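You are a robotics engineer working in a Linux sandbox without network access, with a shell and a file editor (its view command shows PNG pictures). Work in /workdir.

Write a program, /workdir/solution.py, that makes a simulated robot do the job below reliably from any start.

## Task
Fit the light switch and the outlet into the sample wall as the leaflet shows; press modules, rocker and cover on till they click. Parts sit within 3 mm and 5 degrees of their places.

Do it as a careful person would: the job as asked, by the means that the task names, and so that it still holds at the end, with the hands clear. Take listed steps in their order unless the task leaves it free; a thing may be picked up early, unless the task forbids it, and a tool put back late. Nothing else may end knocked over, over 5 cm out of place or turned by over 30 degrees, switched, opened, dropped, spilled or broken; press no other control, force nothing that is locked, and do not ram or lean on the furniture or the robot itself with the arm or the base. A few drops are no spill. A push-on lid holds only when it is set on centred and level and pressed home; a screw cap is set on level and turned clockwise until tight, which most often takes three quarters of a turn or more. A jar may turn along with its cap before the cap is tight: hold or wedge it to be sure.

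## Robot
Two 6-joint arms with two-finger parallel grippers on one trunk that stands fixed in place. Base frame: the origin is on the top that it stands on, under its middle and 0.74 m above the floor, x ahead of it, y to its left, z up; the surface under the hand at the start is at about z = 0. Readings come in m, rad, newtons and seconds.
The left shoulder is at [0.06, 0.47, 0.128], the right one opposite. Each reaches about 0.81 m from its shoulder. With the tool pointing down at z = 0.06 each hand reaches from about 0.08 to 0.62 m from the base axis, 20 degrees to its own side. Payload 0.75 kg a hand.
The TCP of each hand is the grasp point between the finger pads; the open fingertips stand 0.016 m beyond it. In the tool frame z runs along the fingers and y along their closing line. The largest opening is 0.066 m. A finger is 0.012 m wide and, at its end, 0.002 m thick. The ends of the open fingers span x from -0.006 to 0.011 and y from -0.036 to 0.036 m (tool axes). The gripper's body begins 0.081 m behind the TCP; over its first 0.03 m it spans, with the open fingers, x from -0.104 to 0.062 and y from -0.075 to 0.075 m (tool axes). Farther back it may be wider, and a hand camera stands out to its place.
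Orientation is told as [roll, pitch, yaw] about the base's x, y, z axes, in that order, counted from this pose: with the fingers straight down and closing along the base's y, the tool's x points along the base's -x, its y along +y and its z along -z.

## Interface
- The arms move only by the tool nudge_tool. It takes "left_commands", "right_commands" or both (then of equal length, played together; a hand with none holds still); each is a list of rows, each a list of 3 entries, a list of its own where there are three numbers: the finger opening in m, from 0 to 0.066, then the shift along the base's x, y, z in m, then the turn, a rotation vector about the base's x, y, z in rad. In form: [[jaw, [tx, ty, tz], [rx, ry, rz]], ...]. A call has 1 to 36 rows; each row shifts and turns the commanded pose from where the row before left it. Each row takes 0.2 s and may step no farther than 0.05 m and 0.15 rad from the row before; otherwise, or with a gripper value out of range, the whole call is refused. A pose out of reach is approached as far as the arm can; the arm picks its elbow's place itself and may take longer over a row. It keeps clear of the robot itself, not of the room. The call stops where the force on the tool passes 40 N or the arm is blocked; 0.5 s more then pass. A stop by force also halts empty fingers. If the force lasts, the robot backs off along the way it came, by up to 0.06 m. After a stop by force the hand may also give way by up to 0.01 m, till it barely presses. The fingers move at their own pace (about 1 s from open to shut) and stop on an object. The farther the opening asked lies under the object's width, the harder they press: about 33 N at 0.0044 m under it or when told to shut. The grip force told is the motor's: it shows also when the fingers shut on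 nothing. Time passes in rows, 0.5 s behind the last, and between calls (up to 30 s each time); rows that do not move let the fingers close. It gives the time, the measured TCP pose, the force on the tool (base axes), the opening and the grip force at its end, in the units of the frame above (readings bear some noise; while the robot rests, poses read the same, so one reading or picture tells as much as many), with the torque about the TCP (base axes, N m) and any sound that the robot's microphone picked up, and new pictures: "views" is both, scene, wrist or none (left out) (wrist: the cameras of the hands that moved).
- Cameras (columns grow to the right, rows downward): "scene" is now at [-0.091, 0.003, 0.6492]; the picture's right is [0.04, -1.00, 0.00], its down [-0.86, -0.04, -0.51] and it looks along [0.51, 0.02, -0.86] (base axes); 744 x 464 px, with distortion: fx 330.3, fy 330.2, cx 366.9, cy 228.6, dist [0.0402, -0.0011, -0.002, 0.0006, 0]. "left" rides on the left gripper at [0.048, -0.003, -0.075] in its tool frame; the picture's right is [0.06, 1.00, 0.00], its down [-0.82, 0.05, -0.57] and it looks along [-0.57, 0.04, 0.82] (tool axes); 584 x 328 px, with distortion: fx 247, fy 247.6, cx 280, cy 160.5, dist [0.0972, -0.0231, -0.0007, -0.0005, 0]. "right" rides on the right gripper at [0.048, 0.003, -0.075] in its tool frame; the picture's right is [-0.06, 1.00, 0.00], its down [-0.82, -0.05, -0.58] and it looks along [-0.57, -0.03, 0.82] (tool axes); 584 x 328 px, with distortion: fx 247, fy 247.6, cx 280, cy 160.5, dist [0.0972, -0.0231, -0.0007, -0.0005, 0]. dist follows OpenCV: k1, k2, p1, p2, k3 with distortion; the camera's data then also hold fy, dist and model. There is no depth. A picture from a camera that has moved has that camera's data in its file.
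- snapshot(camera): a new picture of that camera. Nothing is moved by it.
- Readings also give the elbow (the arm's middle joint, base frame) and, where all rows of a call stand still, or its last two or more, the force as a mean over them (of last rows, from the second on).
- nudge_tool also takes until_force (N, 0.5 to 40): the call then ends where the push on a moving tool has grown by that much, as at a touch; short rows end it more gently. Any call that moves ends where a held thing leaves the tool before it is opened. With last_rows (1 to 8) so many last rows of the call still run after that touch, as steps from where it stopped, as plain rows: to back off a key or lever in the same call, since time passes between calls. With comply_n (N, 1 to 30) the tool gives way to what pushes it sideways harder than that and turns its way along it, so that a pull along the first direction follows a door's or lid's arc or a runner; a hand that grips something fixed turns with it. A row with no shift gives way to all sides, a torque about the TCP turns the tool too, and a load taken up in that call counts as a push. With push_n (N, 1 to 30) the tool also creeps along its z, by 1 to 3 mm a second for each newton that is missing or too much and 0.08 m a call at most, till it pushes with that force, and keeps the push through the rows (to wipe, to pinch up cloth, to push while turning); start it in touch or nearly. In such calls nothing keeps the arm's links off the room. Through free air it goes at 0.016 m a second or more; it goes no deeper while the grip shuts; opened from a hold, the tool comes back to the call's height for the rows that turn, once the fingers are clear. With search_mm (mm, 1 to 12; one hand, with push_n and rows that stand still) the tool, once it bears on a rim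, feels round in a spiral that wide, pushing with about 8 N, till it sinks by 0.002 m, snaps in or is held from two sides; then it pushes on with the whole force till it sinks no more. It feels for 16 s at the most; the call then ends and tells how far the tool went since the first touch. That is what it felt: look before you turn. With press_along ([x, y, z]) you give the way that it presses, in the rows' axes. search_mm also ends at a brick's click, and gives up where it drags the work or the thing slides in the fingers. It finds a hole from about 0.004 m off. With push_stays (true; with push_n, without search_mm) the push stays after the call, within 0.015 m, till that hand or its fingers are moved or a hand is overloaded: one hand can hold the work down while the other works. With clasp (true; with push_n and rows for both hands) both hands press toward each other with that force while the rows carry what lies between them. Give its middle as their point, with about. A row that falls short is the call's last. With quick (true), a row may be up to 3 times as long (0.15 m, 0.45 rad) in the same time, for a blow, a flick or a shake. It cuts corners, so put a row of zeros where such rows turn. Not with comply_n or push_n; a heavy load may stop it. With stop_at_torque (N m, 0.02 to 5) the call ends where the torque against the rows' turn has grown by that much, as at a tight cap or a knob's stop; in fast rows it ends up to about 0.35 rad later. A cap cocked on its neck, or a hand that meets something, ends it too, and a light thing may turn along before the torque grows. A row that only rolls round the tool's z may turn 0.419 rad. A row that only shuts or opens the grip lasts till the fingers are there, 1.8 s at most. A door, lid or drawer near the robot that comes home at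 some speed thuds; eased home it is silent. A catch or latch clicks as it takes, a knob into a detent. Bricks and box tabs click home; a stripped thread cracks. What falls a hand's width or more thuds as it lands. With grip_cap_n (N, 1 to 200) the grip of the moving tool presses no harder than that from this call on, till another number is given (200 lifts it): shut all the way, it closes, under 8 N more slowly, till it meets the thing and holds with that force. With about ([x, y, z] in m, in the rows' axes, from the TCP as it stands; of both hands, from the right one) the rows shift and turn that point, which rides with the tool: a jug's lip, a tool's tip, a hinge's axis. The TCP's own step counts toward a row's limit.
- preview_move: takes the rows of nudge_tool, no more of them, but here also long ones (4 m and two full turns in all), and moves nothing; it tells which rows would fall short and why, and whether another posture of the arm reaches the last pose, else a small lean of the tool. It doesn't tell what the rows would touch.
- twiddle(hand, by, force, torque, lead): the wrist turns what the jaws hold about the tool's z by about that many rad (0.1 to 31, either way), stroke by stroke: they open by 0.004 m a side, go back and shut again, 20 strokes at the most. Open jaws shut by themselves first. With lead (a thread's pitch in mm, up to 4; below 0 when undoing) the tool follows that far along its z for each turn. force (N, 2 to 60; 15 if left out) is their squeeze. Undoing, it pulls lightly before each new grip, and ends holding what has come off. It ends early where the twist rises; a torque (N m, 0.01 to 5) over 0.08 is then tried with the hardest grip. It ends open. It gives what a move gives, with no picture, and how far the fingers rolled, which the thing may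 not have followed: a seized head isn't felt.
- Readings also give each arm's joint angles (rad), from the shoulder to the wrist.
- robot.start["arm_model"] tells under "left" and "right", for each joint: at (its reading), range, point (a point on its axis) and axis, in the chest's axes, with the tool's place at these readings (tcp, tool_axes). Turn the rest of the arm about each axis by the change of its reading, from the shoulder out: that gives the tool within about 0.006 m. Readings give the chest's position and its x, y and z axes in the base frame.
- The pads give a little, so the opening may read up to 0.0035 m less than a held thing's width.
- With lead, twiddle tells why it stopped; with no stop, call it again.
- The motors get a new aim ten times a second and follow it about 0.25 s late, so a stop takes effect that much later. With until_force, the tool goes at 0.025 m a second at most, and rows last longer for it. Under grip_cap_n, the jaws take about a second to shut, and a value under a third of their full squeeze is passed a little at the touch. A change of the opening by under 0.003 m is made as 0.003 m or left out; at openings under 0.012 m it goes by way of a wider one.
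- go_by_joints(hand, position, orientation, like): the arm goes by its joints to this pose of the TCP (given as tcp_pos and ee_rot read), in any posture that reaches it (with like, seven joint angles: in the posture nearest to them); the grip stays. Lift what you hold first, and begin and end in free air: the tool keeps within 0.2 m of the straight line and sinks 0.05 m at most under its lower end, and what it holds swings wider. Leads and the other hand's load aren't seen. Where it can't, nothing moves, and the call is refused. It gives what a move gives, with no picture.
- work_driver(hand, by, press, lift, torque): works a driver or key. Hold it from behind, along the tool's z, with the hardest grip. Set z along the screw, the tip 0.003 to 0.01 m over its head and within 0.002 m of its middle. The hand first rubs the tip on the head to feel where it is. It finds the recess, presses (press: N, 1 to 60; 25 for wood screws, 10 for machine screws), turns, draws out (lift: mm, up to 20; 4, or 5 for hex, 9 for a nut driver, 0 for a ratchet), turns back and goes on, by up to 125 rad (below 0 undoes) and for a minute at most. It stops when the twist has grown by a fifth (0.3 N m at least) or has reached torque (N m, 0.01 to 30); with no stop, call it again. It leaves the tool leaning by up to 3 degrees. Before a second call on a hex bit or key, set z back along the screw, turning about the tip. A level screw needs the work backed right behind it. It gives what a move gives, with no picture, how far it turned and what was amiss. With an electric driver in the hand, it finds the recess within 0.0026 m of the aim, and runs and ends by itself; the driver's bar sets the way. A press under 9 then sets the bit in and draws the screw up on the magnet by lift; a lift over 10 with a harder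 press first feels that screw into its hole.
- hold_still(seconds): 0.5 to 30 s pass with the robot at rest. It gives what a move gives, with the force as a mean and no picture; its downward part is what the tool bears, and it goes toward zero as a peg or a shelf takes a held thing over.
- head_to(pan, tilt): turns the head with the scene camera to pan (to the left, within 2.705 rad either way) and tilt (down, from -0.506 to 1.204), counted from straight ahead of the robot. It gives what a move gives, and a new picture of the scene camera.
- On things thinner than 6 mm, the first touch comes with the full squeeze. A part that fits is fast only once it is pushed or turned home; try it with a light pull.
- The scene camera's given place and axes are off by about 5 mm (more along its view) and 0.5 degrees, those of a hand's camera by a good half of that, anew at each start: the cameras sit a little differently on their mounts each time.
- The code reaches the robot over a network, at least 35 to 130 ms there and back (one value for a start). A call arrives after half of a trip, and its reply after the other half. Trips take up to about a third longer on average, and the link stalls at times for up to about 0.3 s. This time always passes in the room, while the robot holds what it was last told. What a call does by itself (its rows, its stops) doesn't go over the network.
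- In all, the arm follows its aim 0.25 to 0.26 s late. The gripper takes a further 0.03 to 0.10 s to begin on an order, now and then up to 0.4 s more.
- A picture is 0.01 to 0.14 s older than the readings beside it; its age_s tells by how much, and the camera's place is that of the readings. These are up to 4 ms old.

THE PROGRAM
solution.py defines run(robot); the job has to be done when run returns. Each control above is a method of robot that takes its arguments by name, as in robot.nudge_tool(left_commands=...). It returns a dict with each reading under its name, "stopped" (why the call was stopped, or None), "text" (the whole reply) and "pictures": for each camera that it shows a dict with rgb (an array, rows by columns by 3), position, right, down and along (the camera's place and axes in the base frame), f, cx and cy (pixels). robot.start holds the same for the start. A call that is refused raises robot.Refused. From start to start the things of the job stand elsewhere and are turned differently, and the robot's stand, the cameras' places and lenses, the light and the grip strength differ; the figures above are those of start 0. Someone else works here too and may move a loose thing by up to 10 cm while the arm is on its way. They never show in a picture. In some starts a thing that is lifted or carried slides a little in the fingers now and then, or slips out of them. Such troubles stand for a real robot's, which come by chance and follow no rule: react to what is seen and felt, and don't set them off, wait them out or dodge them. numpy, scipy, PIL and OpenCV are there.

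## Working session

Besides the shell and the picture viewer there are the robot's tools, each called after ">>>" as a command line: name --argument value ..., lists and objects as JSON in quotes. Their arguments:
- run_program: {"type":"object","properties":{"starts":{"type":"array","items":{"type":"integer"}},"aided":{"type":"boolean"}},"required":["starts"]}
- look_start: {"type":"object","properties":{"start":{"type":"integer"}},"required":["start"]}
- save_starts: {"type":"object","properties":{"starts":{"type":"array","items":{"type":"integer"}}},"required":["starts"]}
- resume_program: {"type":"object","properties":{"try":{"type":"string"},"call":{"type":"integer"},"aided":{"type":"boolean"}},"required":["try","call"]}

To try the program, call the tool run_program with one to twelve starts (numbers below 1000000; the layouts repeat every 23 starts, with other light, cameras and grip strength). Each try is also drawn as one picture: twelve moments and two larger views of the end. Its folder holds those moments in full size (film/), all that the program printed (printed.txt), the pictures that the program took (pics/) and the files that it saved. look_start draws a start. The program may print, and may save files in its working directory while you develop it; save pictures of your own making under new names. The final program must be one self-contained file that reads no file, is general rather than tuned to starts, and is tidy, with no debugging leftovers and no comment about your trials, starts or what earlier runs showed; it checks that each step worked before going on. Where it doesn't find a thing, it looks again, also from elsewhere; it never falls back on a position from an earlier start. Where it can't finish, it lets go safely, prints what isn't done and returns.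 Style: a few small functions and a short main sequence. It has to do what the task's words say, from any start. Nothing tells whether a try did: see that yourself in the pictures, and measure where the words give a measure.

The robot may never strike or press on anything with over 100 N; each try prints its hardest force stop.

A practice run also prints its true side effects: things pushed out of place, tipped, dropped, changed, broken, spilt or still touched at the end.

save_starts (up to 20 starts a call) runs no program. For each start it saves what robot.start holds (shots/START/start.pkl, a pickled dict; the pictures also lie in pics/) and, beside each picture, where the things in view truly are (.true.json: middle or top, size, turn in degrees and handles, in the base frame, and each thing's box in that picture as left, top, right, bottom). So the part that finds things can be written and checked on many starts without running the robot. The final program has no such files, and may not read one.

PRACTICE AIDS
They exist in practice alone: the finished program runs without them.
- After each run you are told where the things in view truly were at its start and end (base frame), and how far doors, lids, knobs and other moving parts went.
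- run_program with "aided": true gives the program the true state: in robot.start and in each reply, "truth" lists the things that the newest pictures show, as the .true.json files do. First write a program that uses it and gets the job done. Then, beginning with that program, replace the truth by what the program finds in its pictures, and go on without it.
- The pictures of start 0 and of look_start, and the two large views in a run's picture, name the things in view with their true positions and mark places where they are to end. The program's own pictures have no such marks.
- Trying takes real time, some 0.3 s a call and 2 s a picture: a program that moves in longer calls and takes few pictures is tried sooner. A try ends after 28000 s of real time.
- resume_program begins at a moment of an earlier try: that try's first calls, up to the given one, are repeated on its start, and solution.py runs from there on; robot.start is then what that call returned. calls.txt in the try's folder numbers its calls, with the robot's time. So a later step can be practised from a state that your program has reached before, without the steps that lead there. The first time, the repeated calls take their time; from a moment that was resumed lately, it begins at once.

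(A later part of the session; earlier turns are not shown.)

```bash
cd /workdir && wc -l src/*.py && cat dev/build.sh
```

```text
  282 src/a_geom.py
  278 src/b_vision.py
  259 src/c_hand.py
  244 src/d_bench.py
  545 src/e_steps.py
 1608 total
#!/bin/bash
# build.sh [experiment]  -> solution.py with dev logging ; build.sh final -> clean
cd /workdir
if [ "$1" = final ]; then cat src/[a-z]_*.py | grep -v '#D$' > solution.py; else cat src/[a-z]_*.py $1 dev/hook.py > solution.py; fi
python3 -m py_compile solution.py
```

```bash
cd /workdir && cat src/a_geom.py src/b_vision.py
```

```text
"""Fit the light switch and the outlet into the sample wall, in the leaflet's order.

The scene camera finds the things roughly. All fine work is steered by the hand
cameras: outlines of the wall and the parts are fitted to each picture, so a part
is lined up with its seat whatever the arm's own readings say.
Poses are 4 x 4 matrices in metres; the shapes below are given in millimetres.
"""
from contextlib import suppress
from dataclasses import dataclass, replace
from itertools import product, takewhile

import cv2
import numpy as np
from numpy.linalg import inv, norm
from scipy.spatial.transform import Rotation

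MM, DEG, QUARTER = 1e-3, np.pi / 180, np.pi / 2


class Trouble(Exception):
    """A step did not work out and has to be tried afresh."""


class Stopped(Trouble):
    """The robot ended a move early."""


# ---------------------------------------------------------------- poses

def pose(position=(0, 0, 0), yaw=0.0, turn=None):
    T = np.eye(4)
    T[:3, 3] = position
    T[:3, :3] = Rotation.from_rotvec((0, 0, yaw) if turn is None else turn).as_matrix()
    return T


def up(height):
    return pose((0, 0, height))


def apply(T, points):
    return points @ T[:3, :3].T + T[:3, 3]


def turn_of(T):
    return Rotation.from_matrix(T[:3, :3]).as_rotvec()


def yaw_of(T):
    return np.arctan2(T[1, 0] - T[0, 1], T[0, 0] + T[1, 1])


def tilt_of(T):
    return np.arccos(min(T[2, 2], 1.0))


def wrap(angle, period=2 * np.pi):
    return (angle + period / 2) % period - period / 2


def levelled(T, height):
    return pose((T[0, 3], T[1, 3], height), yaw_of(T))


def difference(a, b):
    """Shift and turn, in base axes, that lead from pose a to pose b."""
    return np.r_[b[:3, 3] - a[:3, 3], turn_of(b @ inv(a))]


def displaced(T, change):
    """Pose T after a shift and a turn in base axes."""
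    return pose(T[:3, 3] + change[:3], turn=change[3:]) @ pose(turn=turn_of(T))


# ---------------------------------------------------------------- shapes
# An edge point is a row: place, direction (the inside lies to its left), the range
# of slants at which it shows (above 0: seen from its outside), and how the inside
# differs from the outside in brightness and blueness.

ALWAYS, FACING, AVERTED = (-99, 99), (0, 99), (-99, 0)
BLUER, WARMER, DARKER, BRIGHTER, RED, BRASS = (0, 1), (0, -1), (-1, 0), (1, 0), (-1, -0.5), (0.5, -0.5)


def line(a, b, contrast, shows=ALWAYS, step=2.0):
    a, b = np.array(a, float), np.array(b, float)
    count = max(int(norm(b - a) / step), 1)
    places = a + np.outer((np.arange(count) + 0.5) / count, b - a)
    return np.c_[places * MM, np.tile([*(b - a) / norm(b - a), *shows, *contrast], (count, 1))]


def rectangle(half, z, contrast, shows=ALWAYS, at=(0, 0), corner=3.0, step=2.0):
    (w, h), (x, y), c = half, at, corner
    sides = [(c - w, -h, w - c, -h), (w, c - h, w, h - c), (w - c, h, c - w, h), (-w, h - c, -w, c - h)]
    return np.vstack([line((x + x0, y + y0, z), (x + x1, y + y1, z), contrast, shows, step)
                      for x0, y0, x1, y1 in sides])


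def slab(half, bottom, top, contrast, **options):
    """Outline of a block: the lower edges of its near sides, the upper of its far ones."""
    return np.vstack([rectangle(half, bottom, contrast, FACING, **options),
                      rectangle(half, top, contrast, AVERTED, **options)])


def trough(half, top, valley, contrast, shows):
    """Outline of a square top that dips to a valley along x."""
    h, near_top = half, top - (top - valley) * 3 / half
    sides = [((3 - h, -h, top), (h - 3, -h, top)), ((h, 3 - h, near_top), (h, 0, valley)),
             ((h, 0, valley), (h, h - 3, near_top))]
    return np.vstack([line(*np.multiply(ends, (s, s, 1)), contrast, shows) for s in (1, -1) for ends in sides])


def circle(radius, z, contrast, at=(0, 0), count=12):
    angles = np.arange(count) * 2 * np.pi / count
    c, s = np.cos(angles), np.sin(angles)
    return np.c_[(at[0] + radius * c) * MM, (at[1] + radius * s) * MM, np.full(count, z * MM),
                 -s, c, np.tile([0, *ALWAYS, *contrast], (count, 1))]


def block(half, bottom, top, at=(0, 0)):
    return np.array([[at[0] - half[0], at[1] - half[1], bottom], [at[0] + half[0], at[1] + half[1], top]]) * MM


def box_area(w, h, x0=0):
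    """Area of a box, or of the two boxes at -x0 and x0."""
    return lambda x, y: (abs(abs(x) - x0) < w) & (abs(y) < h)


def band_area(w, h, width):
    return lambda x, y: box_area(w + width, h + width)(x, y) & ~box_area(w, h)(x, y)


def ring(outer, inner, bottom, top):
    """Blocks round an oblong well."""
    (w, h), (x, y) = np.subtract(outer, inner) / 2, np.add(outer, inner) / 2
    bars = [bar for side in (1, -1) for bar in (((outer[0], h), (0, side * y)), ((w, outer[1]), (side * x, 0)))]
    return [block(half, bottom, top, at) for half, at in bars]


@dataclass(eq=False)
class Thing:
    """Its x runs along the wall's long side when it is fitted; z = 0 is its foot."""
    name: str
    half: tuple             # half length and width
    top: float              # height
    rim: list               # edges against the background, with their contrast on wood
    marks: list             # edges within it
    blocks: list            # its body
    patches: list           # (colour, area) as seen from above
    foot: list = ()         # more rim edges, which vanish once it is fitted
    key: list = ()          # edges that tell its x from its y
    grip_z: float = 0       # height of the fingertips on it
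    grip_widths: tuple = ()  # width between the fingers along its y and its x, 0 if unfit
    drag_at: float = 18     # how far from its middle a fingertip can still drag it
    seat: tuple = ()        # place of its foot on the wall
    entry: float = 0        # height over the seat at which it meets the opening's rim
    hover: float = 0        # height over the seat at which it is lined up
    lean: tuple = (0, 0)    # its slope along x and y, in degrees, that lets one corner enter first
    push: float = 0         # steps of force, in N, that slide that corner up against the opening's sides
    depth: float = 0        # how far past the rim it goes while it is held
    room: float = 11        # how far the fingers may open beside it in its seat
    press_at: tuple = ()    # opening and height of the fingertips that press it till it clicks
    back: "Thing" = None    # the same thing upside down

    @property
    def faces(self):
        return (self, self.back) if self.back else (self,)

    @property
    def turns(self):
        """The turns about its middle that leave its outline the same, but may be told apart."""
        return (0, QUARTER) if self.key else (0,)

    @property
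    def corners(self):
        return np.array(list(product(*zip(np.min(self.blocks, (0, 1)), np.max(self.blocks, (0, 1))))))

    def edges(self, on_wood=True):
        rim = np.vstack([*self.rim, *self.foot])
        rim[:, 8:] *= on_wood
        return np.vstack([rim, *self.marks, *self.key])


WALL_HEIGHT = 0.0525
BAYS = ((-35.5, 0), (35.5, 0))
LETTERING = (
    [line((x + s * 0.95, -58 - s * 2.5, 0), (x + s * 0.95, -58 + s * 2.5, 0), DARKER, step=1.6)
     for x in (-38.65, -32.95, -18.25, -12.25, 21.8, 27.5, 33.15, 38.65, 46.25, 56.75) for s in (-1, 1)]
    + [line((x + 3, -53.6, 0), (x - 3, -53.6, 0), DARKER, step=1.2) for x in (-32.9, 33.1, 48.7, 56.7)])
SLOTS = [rectangle((6, 1.4), 27.7, DARKER, at=(0, y), corner=0.5) for y in (-30.1, 30.1)]
MODULE_BACK = Thing(
    "module's back", (35, 35), 36,
    rim=[slab((35, 35), 8.3, 9, BLUER, corner=4)], marks=[], key=[slab((25.7, 22.7), 9, 32.8, DARKER, corner=4)],
    blocks=[block((35, 35), 8.3, 9), block((25.7, 22.7), 0, 33)], patches=[("dark", box_area(21, 18))],
    grip_z=17, grip_widths=(46, 0))
ROCKER_BACK = Thing(
    "rocker's back", (27.5, 27.5), 11,
    rim=[rectangle((27.5, 27.5), 11, BLUER)], marks=[], key=[rectangle((24.5, 23.5), 11, DARKER)],
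    blocks=[block((27.5, 27.5), 0, 11)], patches=[("neutral", box_area(26, 26))], grip_z=1, grip_widths=(55, 55))
COVER_BACK = Thing(
    "cover's back", (27.5, 27.5), 20,
    rim=[rectangle((27.5, 27.5), 9.2, BLUER)], marks=[circle(20, 18.8, BRIGHTER, count=40)],
    key=[rectangle((24.5, 23.5), 9.2, DARKER)],
    blocks=[block((27.5, 27.5), 0, 9.2), *[block(half, 0, 18.8) for half in ((20, 9), (16, 16), (9, 20))]],
    patches=[("neutral", box_area(26, 26))], grip_z=1, grip_widths=(55, 55))
MODULE = dict(half=(35, 35), top=36, rim=[slab((35, 35), 27, 27.7, BLUER, corner=4)], back=MODULE_BACK,
              grip_z=28.4, grip_widths=(46, 48), entry=26, hover=31, depth=4)

WALL = Thing(
    "wall", (120, 75), 0,
    rim=[slab((119.8, 74.9), -12.5, 0, BLUER, step=4)],
    marks=[*[rectangle((26.4, 23.4), 0, RED, at=bay, corner=5) for bay in BAYS], *LETTERING,
           *[circle(3.8, 0, DARKER, (x, y)) for x in (-103.1, 103.1) for y in (-50, 50)]],
    blocks=[block((120, 75), -12.5, 0), block((64, 26), -40, 0),
            *[block((18, 75), -WALL_HEIGHT / MM, 0, (x, 0)) for x in (-102, 102)]],
    patches=[("pale", band_area(68, 30, 42)), ("red", box_area(22, 16, 35.5)), ("wood", band_area(126, 81, 10))])
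SWITCH = Thing(
    "switch module", **MODULE, seat=(-35.5, 0, -26.1), press_at=(2, 36),
    marks=[slab((23.9, 23), 27.7, 34.6, BLUER)], key=[rectangle((11.1, 14.1), 36, WARMER, corner=2), *SLOTS],
    blocks=[block((35, 35), 26.5, 27.7), block((24, 23), 0, 35)],
    patches=[("blue", band_area(14, 14, 8)), ("neutral", band_area(25, 25, 7)), ("wood", band_area(40, 40, 8))])
OUTLET = Thing(
    "outlet module", **MODULE, seat=(35.5, 0, -26.1), press_at=(2, 19.8), drag_at=9,
    marks=[slab((24, 23), 27.7, 35.1, DARKER)],
    key=[*[circle(3.5, 19.8, BRASS, (x, 0), 16) for x in (-9.5, 9.5)], *SLOTS],
    blocks=[*ring((35, 35), 23, 26.5, 27.7), *ring((24, 23), 17.5, 0, 35)],
    patches=[("dark", box_area(21, 21)), ("neutral", band_area(25, 25, 7)), ("wood", band_area(40, 40, 8))])
FRAME = Thing(
    "frame", (76, 40.5), 10.5,
    rim=[slab((76, 40.4), 0, 10.2, BLUER, corner=5, step=3)],
    foot=[rectangle(half, z, WARMER, shows, at=bay) for bay in BAYS for half, z, shows in
          (((24.5, 23.5), 0, AVERTED), ((24.5, 23.5), 2.1, FACING), ((27.9, 27.9), 10.5, (0.65, 99)))],
    marks=[rectangle((27.9, 27.9), 10.5, DARKER, (-99, 0.2), at=bay) for bay in BAYS],
    blocks=[*ring((76, 40.5), (63.5, 28), 0, 10.5), block((7.5, 28), 0, 10.5),
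            *ring((64, 28), (60, 23.5), 0, 2.6), block((11, 28), 0, 2.6)],
    patches=[("neutral", band_area(65, 30, 9)), ("neutral", box_area(6, 28)), ("wood", box_area(18, 18, 35.5)),
             ("wood", band_area(84, 48, 8))],
    grip_z=4.8, grip_widths=(0, 15), seat=(0, 0, 1.8), entry=7.1, hover=14.5, lean=(0.8, 2), push=0.7,
    depth=4, room=4)
ROCKER = Thing(
    "rocker", (27.5, 27.5), 11,
    rim=[trough(27.5, 11, 9.05, BLUER, AVERTED)], foot=[rectangle((27.5, 27.5), 0, BLUER, FACING)],
    marks=[trough(27.5, 11, 9.05, BRIGHTER, (0.4, 99))],
    key=[rectangle((15.1, 0.8), 9.6, RED, corner=0.5)], blocks=[block((27.5, 27.5), 0, 9.5)],
    patches=[("pale", box_area(15, 15)), ("pale", band_area(17, 17, 8)), ("wood", band_area(33, 33, 8))],
    grip_z=4.9, grip_widths=(55, 55), seat=(-35.5, 0, 4), entry=8.3, hover=16, lean=(-3, -3), push=1.2,
    depth=2, press_at=(20, 11), back=ROCKER_BACK)
COVER = Thing(
    "cover", (27.5, 27.5), 20,
    rim=[rectangle((27.5, 27.5), 20, BLUER, AVERTED)], foot=[rectangle((27.3, 27.3), 10.8, BLUER, FACING)],
    marks=[rectangle((27.5, 27.5), 20, BRIGHTER, (0.4, 99)), circle(19.1, 20, DARKER, count=40)],
    key=[circle(2.5, 2, DARKER, (x, 0), 10) for x in (-9.5, 9.5)],
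    blocks=[*ring((27.5, 27.5), 18.5, 11, 20), block((17, 17), 0, 1)],
    patches=[("grey", box_area(12, 12)), ("pale", band_area(19, 19, 7)), ("wood", band_area(33, 33, 8))],
    grip_z=14, grip_widths=(55, 55), seat=(35.5, 0, -6), entry=7.3, hover=20, depth=1.5, press_at=(44, 20),
    drag_at=10, back=COVER_BACK)
PARTS = (SWITCH, OUTLET, FRAME, ROCKER, COVER)
BACKS = (MODULE_BACK, ROCKER_BACK, COVER_BACK)


def wall_with(parts):
    """The wall with these parts in their seats, as one thing."""
    marks, blocks = list(WALL.marks), []
    for part in parts:
        covered = FRAME in parts and part in (SWITCH, OUTLET)
        edges = np.vstack(part.key) if covered else replace(part, foot=()).edges(on_wood=False)
        marks.append(edges + np.r_[part.seat, np.zeros(7)] * MM)
        blocks += [corners + np.array(part.seat) * MM for corners in part.blocks]
    return replace(WALL, marks=marks, blocks=blocks)


def finger_edges(opening):
    """Outline of the fingertips from the hand camera; x points away from the camera."""
    edges = []
    for side in (1, -1):
        y = opening / MM / 2
        for ends, step in ((((-3.5, y, 0), (3.5, y, 0)), 0.5),
                           (((5.7, y + 0.2, 2), (15.6, y + 2.9, 30)), 2),
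                           (((-9.55, y + 10.6, 22), (-5.4, y + 2.4, 2)), 1.5)):
            a, b = (np.array(ends) * (1, side, 1))[::side]
            edges.append(line(a, b, DARKER, step=step))
    return np.vstack(edges)


# ---------------------------------------------------------------- seeing

def tones(colours):
    """Brightness and blueness on a log scale, which shadows and colour casts only shift."""
    c = np.maximum(colours, 0) + 8
    return np.stack([np.log(c.mean(-1)), np.log(c[..., 2] / c[..., 0])], -1)


def hidden(points, eye, blocks, margin):
    """Which points have one of the blocks, grown by a margin, between them and the eye."""
    result = np.zeros(len(points), bool)
    ray = eye - points + 1e-9
    for low, high in blocks:
        a, b = (low - (margin, margin, 0) - points) / ray, (high + margin - points) / ray
        result |= np.maximum(a, b).min(1) > np.maximum(np.minimum(a, b).max(1), 0.004)
    return result


def camera_pose(picture):
    T = pose(picture["position"])
    axes = np.transpose([picture["right"], picture["down"], picture["along"]])
    T[:3, :3] = Rotation.from_matrix(axes).as_matrix()
    return T


class View:
    """A picture with its camera; `blind` marks pixels that must not be trusted."""

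    def __init__(self, picture, camera=None):
        self.pose = camera_pose(picture) if camera is None else camera
        self.image = cv2.GaussianBlur(picture["rgb"].astype(np.float32), (0, 0), 0.7)
        self.focus = np.array([picture["f"], picture.get("fy", picture["f"])])
        self.centre = np.array([picture["cx"], picture["cy"]])
        self.lens = picture.get("dist", np.zeros(5))
        self.size = np.array(self.image.shape[1::-1])
        self.blind = np.ones(self.image.shape[:2], np.uint8)
        self.blind[3:-3, 3:-3] = 0

    def pixels(self, T, points):
        """Pixels of points that are given in the frame T."""
        p = apply(inv(self.pose) @ T, points)
        x, y = (p[..., i] / np.maximum(p[..., 2], 1e-3) for i in (0, 1))
        k1, k2, p1, p2, k3 = self.lens
        r = np.minimum(x * x + y * y, 2.5)
        gain = 1 + r * (k1 + r * (k2 + r * k3))
        return self.centre + self.focus * np.stack([x * gain + 2 * p1 * x * y + p2 * (r + 2 * x * x),
                                                    y * gain + 2 * p2 * x * y + p1 * (r + 2 * y * y)], -1)

    def lookup(self, layer, pixels):
        index = np.clip(pixels + 0.5, 0, self.size - 1).astype(int)
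        return layer[index[..., 1], index[..., 0]]

    def colours(self, pixels):
        grid = pixels.astype(np.float32)
        return cv2.remap(self.image, grid[..., 0], grid[..., 1], cv2.INTER_CUBIC, borderMode=cv2.BORDER_REPLICATE)

    def ignore(self, T, corners, margin=4):
        """Distrust the pixels of the convex body with these corners."""
        hull = cv2.convexHull(np.clip(self.pixels(T, corners), -4000, 4000).astype(np.int32))
        cv2.fillPoly(self.blind, [hull], 1)
        cv2.polylines(self.blind, [hull], True, 1, 2 * margin)

    def outline(self, T, edges):
        """Pixels of edge points, with the directions along and out of the edge."""
        at = self.pixels(T, edges[:, :3])
        along = self.pixels(T, edges[:, :3] + 1e-4 * edges[:, 3:6]) - at
        along /= norm(along, axis=1, keepdims=True) + 1e-12
        return at, along, np.c_[-along[:, 1], along[:, 0]]

    def visible(self, T, edges, blocks=(), cover=None):
        """Which edge points should show; `cover` is a (thing, pose) that may hide them."""
        points, eye = edges[:, :3], (inv(T) @ self.pose)[:3, 3]
        slant = np.cross(eye - points, edges[:, 3:6])[:, 2] / (eye - points)[:, 2]
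        seen = (edges[:, 6] <= slant) & (slant <= edges[:, 7]) & ~hidden(points, eye, blocks, -0.6 * MM)
        if cover:
            into = inv(cover[1])
            seen &= ~hidden(apply(into @ T, points), (into @ self.pose)[:3, 3], cover[0].blocks, 1.5 * MM)
        return seen & (self.lookup(self.blind, self.pixels(T, points)) == 0)


def contrast_of(step, edges):
    """How well steps of tone agree with the contrast that each edge should have."""
    return np.where(edges[..., 8:].any(-1), (step * edges[..., 8:]).sum(-1), 0.8 * norm(step, axis=-1))


def match_edges(view, T, edges, reach):
    """For each edge point, the step of the right contrast within `reach` pixels of it."""
    at, along, out = view.outline(T, edges)
    offsets = np.arange(-reach - 2, reach + 2.01, 0.5)
    across = at[:, None] + out[:, None] * offsets[:, None]
    profile = np.mean([view.colours(across + k * along[:, None]) for k in (-1, 0, 1)], 0)
    slope = norm(profile[:, 4:-2] - profile[:, 2:-4], axis=2)
    before, here, after = slope[:, :-2], slope[:, 1:-1], slope[:, 2:]
    tone = tones(profile)
    contrast = contrast_of(tone[:, :-8] - tone[:, 8:], edges[:, None])
    offsets = offsets[4:-4]
    score = np.minimum(contrast, 0.6) * np.sqrt(here) * np.exp(-(offsets / reach) ** 2)
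    score *= (here >= before) & (here > after) & (here > 2.5) & (contrast > 0.12)
    best = np.arange(len(edges)), score.argmax(1)
    bend = np.minimum(before[best] - 2 * here[best] + after[best], -1e-6)
    offset = offsets[best[1]] + 0.25 * (before[best] - after[best]) / bend
    return at + out * offset[:, None], out, score[best] > 0


@dataclass
class Fit:
    pose: np.ndarray
    seen: np.ndarray        # edge points that should show
    found: np.ndarray       # those that do, within a pixel
    spread: np.ndarray      # uncertainty of the shift and the turn

    def share_of(self, points, least):
        """Share of these edge points that are found, counting on at least so many to show."""
        return self.found[points].sum() / max(self.seen[points].sum(), least)

    @property
    def share(self):
        return self.share_of(slice(None), 30)


def fit_edges(view, edges, guess, doubt, blocks=(), cover=None, reaches=(6, 4, 2.5, 2), pivot=0.0):
    """Refine a pose until the edges lie on the picture's; `doubt` is the guess's, in mm and degrees."""
    stiffness = np.diag(1 / (np.array(doubt) * np.repeat([MM, DEG], 3)) ** 2)
    centre, T = up(pivot), guess
    found, normal = np.zeros(len(edges), bool), stiffness

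    def moved(change):
        return T @ centre @ pose(change[:3], turn=change[3:]) @ inv(centre)

    for reach in reaches:
        seen = view.visible(T, edges, blocks, cover)
        if not seen.any():
            break
        target, out, matched = match_edges(view, T, edges[seen], reach)
        index, target, out = np.flatnonzero(seen)[matched], target[matched], out[matched]

        def miss(place):
            return ((view.pixels(place, edges[index, :3]) - target) * out).sum(1)

        for narrowing in (1, 1.5, 2, 2.5):
            error = miss(T)
            slopes = np.transpose([miss(moved(d)) - error for d in np.eye(6) * 1e-5]) / 1e-5
            scale = max(0.4 * reach / narrowing, 0.4)
            weight = (2 * scale * (1 + (error / scale) ** 2)) ** -2.0
            drift = difference(np.eye(4), inv(guess @ centre) @ T @ centre)
            normal = slopes.T @ (slopes * weight[:, None]) + stiffness
            T = moved(-np.linalg.solve(normal, slopes.T @ (weight * error) + stiffness @ drift))
        found[:] = False
        found[index] = abs(miss(T)) < 1
    return Fit(T, seen, found & seen, np.sqrt(np.diag(inv(normal))))


def search_edges(view, edges, guess, span, rise, turn=0, count=1):
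    """The few distinct poses on a grid round the guess at which the edges have the most contrast."""
    edges = edges[::len(edges) // 120 + 1]
    tone = cv2.GaussianBlur(tones(view.image), (0, 0), 1.5)
    steps = [np.arange(-(reach // 2), reach // 2 + 1) * 2 * MM for reach in (span, span, rise)]
    shifts = np.stack(np.meshgrid(*steps), -1).reshape(-1, 3)
    turned = [guess @ pose(yaw=yaw * 2 * DEG) for yaw in range(-(turn // 2), turn // 2 + 1)]
    scores = []
    for T in turned:
        out = 3.5 * view.outline(T, edges)[2]
        at = view.pixels(T, edges[:, :3] + shifts[:, None])
        contrast = contrast_of(view.lookup(tone, at - out) - view.lookup(tone, at + out), edges)
        scores.append((np.clip(contrast, -0.1, 0.5) * (view.lookup(view.blind, at) == 0)).sum(1))
    scores, best = np.array(scores), []
    for _ in range(count):
        k, i = np.unravel_index(scores.argmax(), scores.shape)
        best.append(turned[k] @ pose(shifts[i]))
        scores[:, norm(shifts - shifts[i], axis=1) < 3.5 * MM] = -np.inf
    return best


def track(view, thing, guess, doubt=(4, 4, 4, 2, 2, 3), span=0, rise=0, turn=6, cover=None, on_wood=True):
    """Fit a thing near its guessed pose; if that fails, search over `span` and `rise` mm and `turn` degrees."""
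    edges = thing.edges(on_wood)

    def fit(start):
        return fit_edges(view, edges, start, doubt, thing.blocks, cover, pivot=thing.top * MM)

    fits = [fit(guess)]
    if span and fits[0].share < 0.9:
        shown = edges[view.visible(guess, edges, thing.blocks, cover)]
        fits += map(fit, search_edges(view, shown, guess, span, rise, turn, count=4) if len(shown) else [])
    best = max(fits, key=lambda f: f.share + 0.05 * (f is fits[0]))
    return max(best, fit(best.pose), key=lambda f: f.share) if best.share < 0.9 else best


CELL = 0.0025
TABLE = np.stack(np.meshgrid(np.arange(-0.12, 0.62, CELL), np.arange(-0.64, 0.64, CELL), [0.0]), -1)[:, :, 0]


def colour_maps(view, at):
    """How much each of these pixels is of each kind of colour, judged against the table's wood."""
    known = view.lookup(view.blind, at) == 0
    colours = np.maximum(view.colours(np.clip(at, -1, view.size)), 0)
    tone = np.dstack([tones(colours), np.log(colours + 8) @ (-0.5, 1, -0.5)])
    warm = known & (abs(tone[..., 1] + 0.72) < 0.27) & (tone[..., 0] > 4)
    bright, blue, green = np.moveaxis(tone - (np.median(tone[warm], 0) if warm.any() else 0), -1, 0)

    def above(value, limit, blur):
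        return np.clip((value - limit) / blur + 0.5, 0, 1) * known

    wood, neutral = above(-abs(blue), -0.22, 0.2), above(blue, 0.22, 0.2)
    plain = neutral * above(-blue, -0.68, 0.15)
    shade = np.minimum(cv2.GaussianBlur(bright * wood, (0, 0), 7) / (cv2.GaussianBlur(wood, (0, 0), 7) + 0.01), 0)
    return {"wood": wood, "neutral": neutral, "red": above(-blue, 0.3, 0.2), "blue": above(blue, 0.66, 0.2),
            "pale": plain * above(bright - shade, 0.1, 0.25), "grey": plain * above(-bright, -0.25, 0.2),
            "dark": above(-bright, 0.15, 0.25) * above(blue, 0.12, 0.2) * above(-blue, -0.72, 0.15),
            "plaster": plain * above(green, -0.038, 0.02)}


def spot(view, thing, base=0.0, likely=1.0, wall=None):
    """Best place for a thing's colour patches in a picture, as (score, pose); what the wall hides does not count."""
    level = up(base + 0.85 * thing.top * MM)
    maps, behind = colour_maps(view, view.pixels(level, TABLE)), np.zeros(TABLE.shape[:2], bool)
    if wall is not None:
        points = apply(inv(wall) @ level, TABLE.reshape(-1, 3))
        behind[:] = hidden(points, (inv(wall) @ view.pose)[:3, 3], WALL.blocks, 2 * MM).reshape(behind.shape)
    reach = np.ceil((np.hypot(*thing.half) + 22) * MM / CELL)
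    x, y = np.meshgrid(*[np.arange(-reach, reach + 1) * CELL / MM] * 2)
    yaws = np.arange(-135, -44, 3) if thing is WALL else np.arange(0, 180, 5) if thing is FRAME else np.arange(0, 90, 6)
    best = (0.0, None)
    for yaw in yaws * DEG:
        score = np.ones(TABLE.shape[:2]) * likely
        for colour, area in thing.patches:
            inside = area(x * np.cos(yaw) + y * np.sin(yaw), y * np.cos(yaw) - x * np.sin(yaw))
            share, unseen = (cv2.filter2D(np.float32(layer), -1, inside / np.float32(inside.sum()),
                                          borderType=cv2.BORDER_CONSTANT) for layer in (maps[colour] * ~behind, behind))
            score *= share / np.maximum(1 - unseen, 0.3)
        if score.max() > best[0]:
            best = (score.max(), up(base) @ pose(TABLE.reshape(-1, 3)[score.argmax()], yaw))
    return best


def hunt(view, thing, middle, spread):
    """Poses, however tilted, that suit a thing's colours and edges best, within `spread` of the pose `middle`."""
    random = np.random.default_rng(0)
    maps = colour_maps(view, np.dstack(np.meshgrid(*map(np.arange, view.size))))
    spots = np.c_[random.uniform(-1, 1, (2000, 2)) * thing.half, np.full(2000, 0.9 * thing.top)]
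    patches = [(maps[colour] * (1 - maps["plaster"]), spots[area(*spots.T[:2])][:20] * MM)
               for colour, area in thing.patches if colour != "wood"]
    tone = cv2.GaussianBlur(tones(view.image), (0, 0), 1.5)
    edges = random.permutation(thing.edges(on_wood=False))[:80]
    inside, outside = (edges[:, :3] + np.cross(edges[:, 3:6], (0, 0, side * MM)) for side in (-1.6, 1.6))
    top = np.array((0, 0, thing.top * MM))

    def judge(cloud):
        """Scores of guesses; each is the place of the thing's top, its tilt and its yaw."""
        turns = Rotation.from_rotvec(cloud[:, 3:] * (1, 1, 0)) * Rotation.from_rotvec(cloud[:, 3:] * (0, 0, 1))

        def sample(layer, points):
            placed = (points - top) @ turns.inv().as_matrix() + cloud[:, None, :3]
            return view.lookup(layer, view.pixels(up(0), placed))

        sight = turns.inv().apply(view.pose[:3, 3] - cloud[:, :3])
        within = (abs(apply(inv(middle), cloud[:, :3] - turns.apply(top / 2))) < spread).all(1)
        contrast = contrast_of(sample(tone, inside) - sample(tone, outside), edges)
        return (np.clip(contrast, 0, 0.3).mean(1) * np.prod([sample(*patch).mean(1) for patch in patches], 0)
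                * within * (sight[:, 2] > 0.45 * norm(sight, axis=1)))

    count = 30000
    places = apply(middle, random.uniform(-1, 1, (10 * count, 3)) * spread) + top / 2
    likely = cv2.GaussianBlur(patches[0][0], (0, 0), 10) * (view.blind == 0) + 1e-9
    weights = view.lookup(likely, view.pixels(up(0), places))
    yaw = random.uniform(0, np.pi, count)
    axis = yaw + QUARTER * random.integers(4, size=count) + random.normal(size=count) * random.choice([0.05, 1], count)
    tilt = random.random(count) * random.choice([25 * DEG, 100 * DEG], count)
    cloud = np.c_[random.choice(places, count, p=weights / weights.sum()), tilt * np.cos(axis), tilt * np.sin(axis), yaw]
    for keep, stride in zip(np.geomspace(400, 24, 12).astype(int), np.geomspace(1.2, 0.2, 12)):
        cloud = cloud[np.argsort(-judge(cloud))]
        distinct = np.unique(cloud // (0.012, 0.012, 1, 20 * DEG, 20 * DEG, 99), axis=0, return_index=True)[1]
        cloud = cloud[np.sort(distinct)[:keep], None]
        steps = random.normal(size=(len(cloud), 24, 6)) * stride * np.repeat((4 * MM, 6 * DEG), 3)
        cloud = np.hstack([cloud, cloud + steps])
        cloud = cloud[np.arange(len(cloud)), judge(cloud.reshape(-1, 6)).reshape(len(cloud), -1).argmax(1)]
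    return [pose(guess[:3], turn=(*guess[3:5], 0)) @ pose(-top, guess[5]) for guess in cloud]
```

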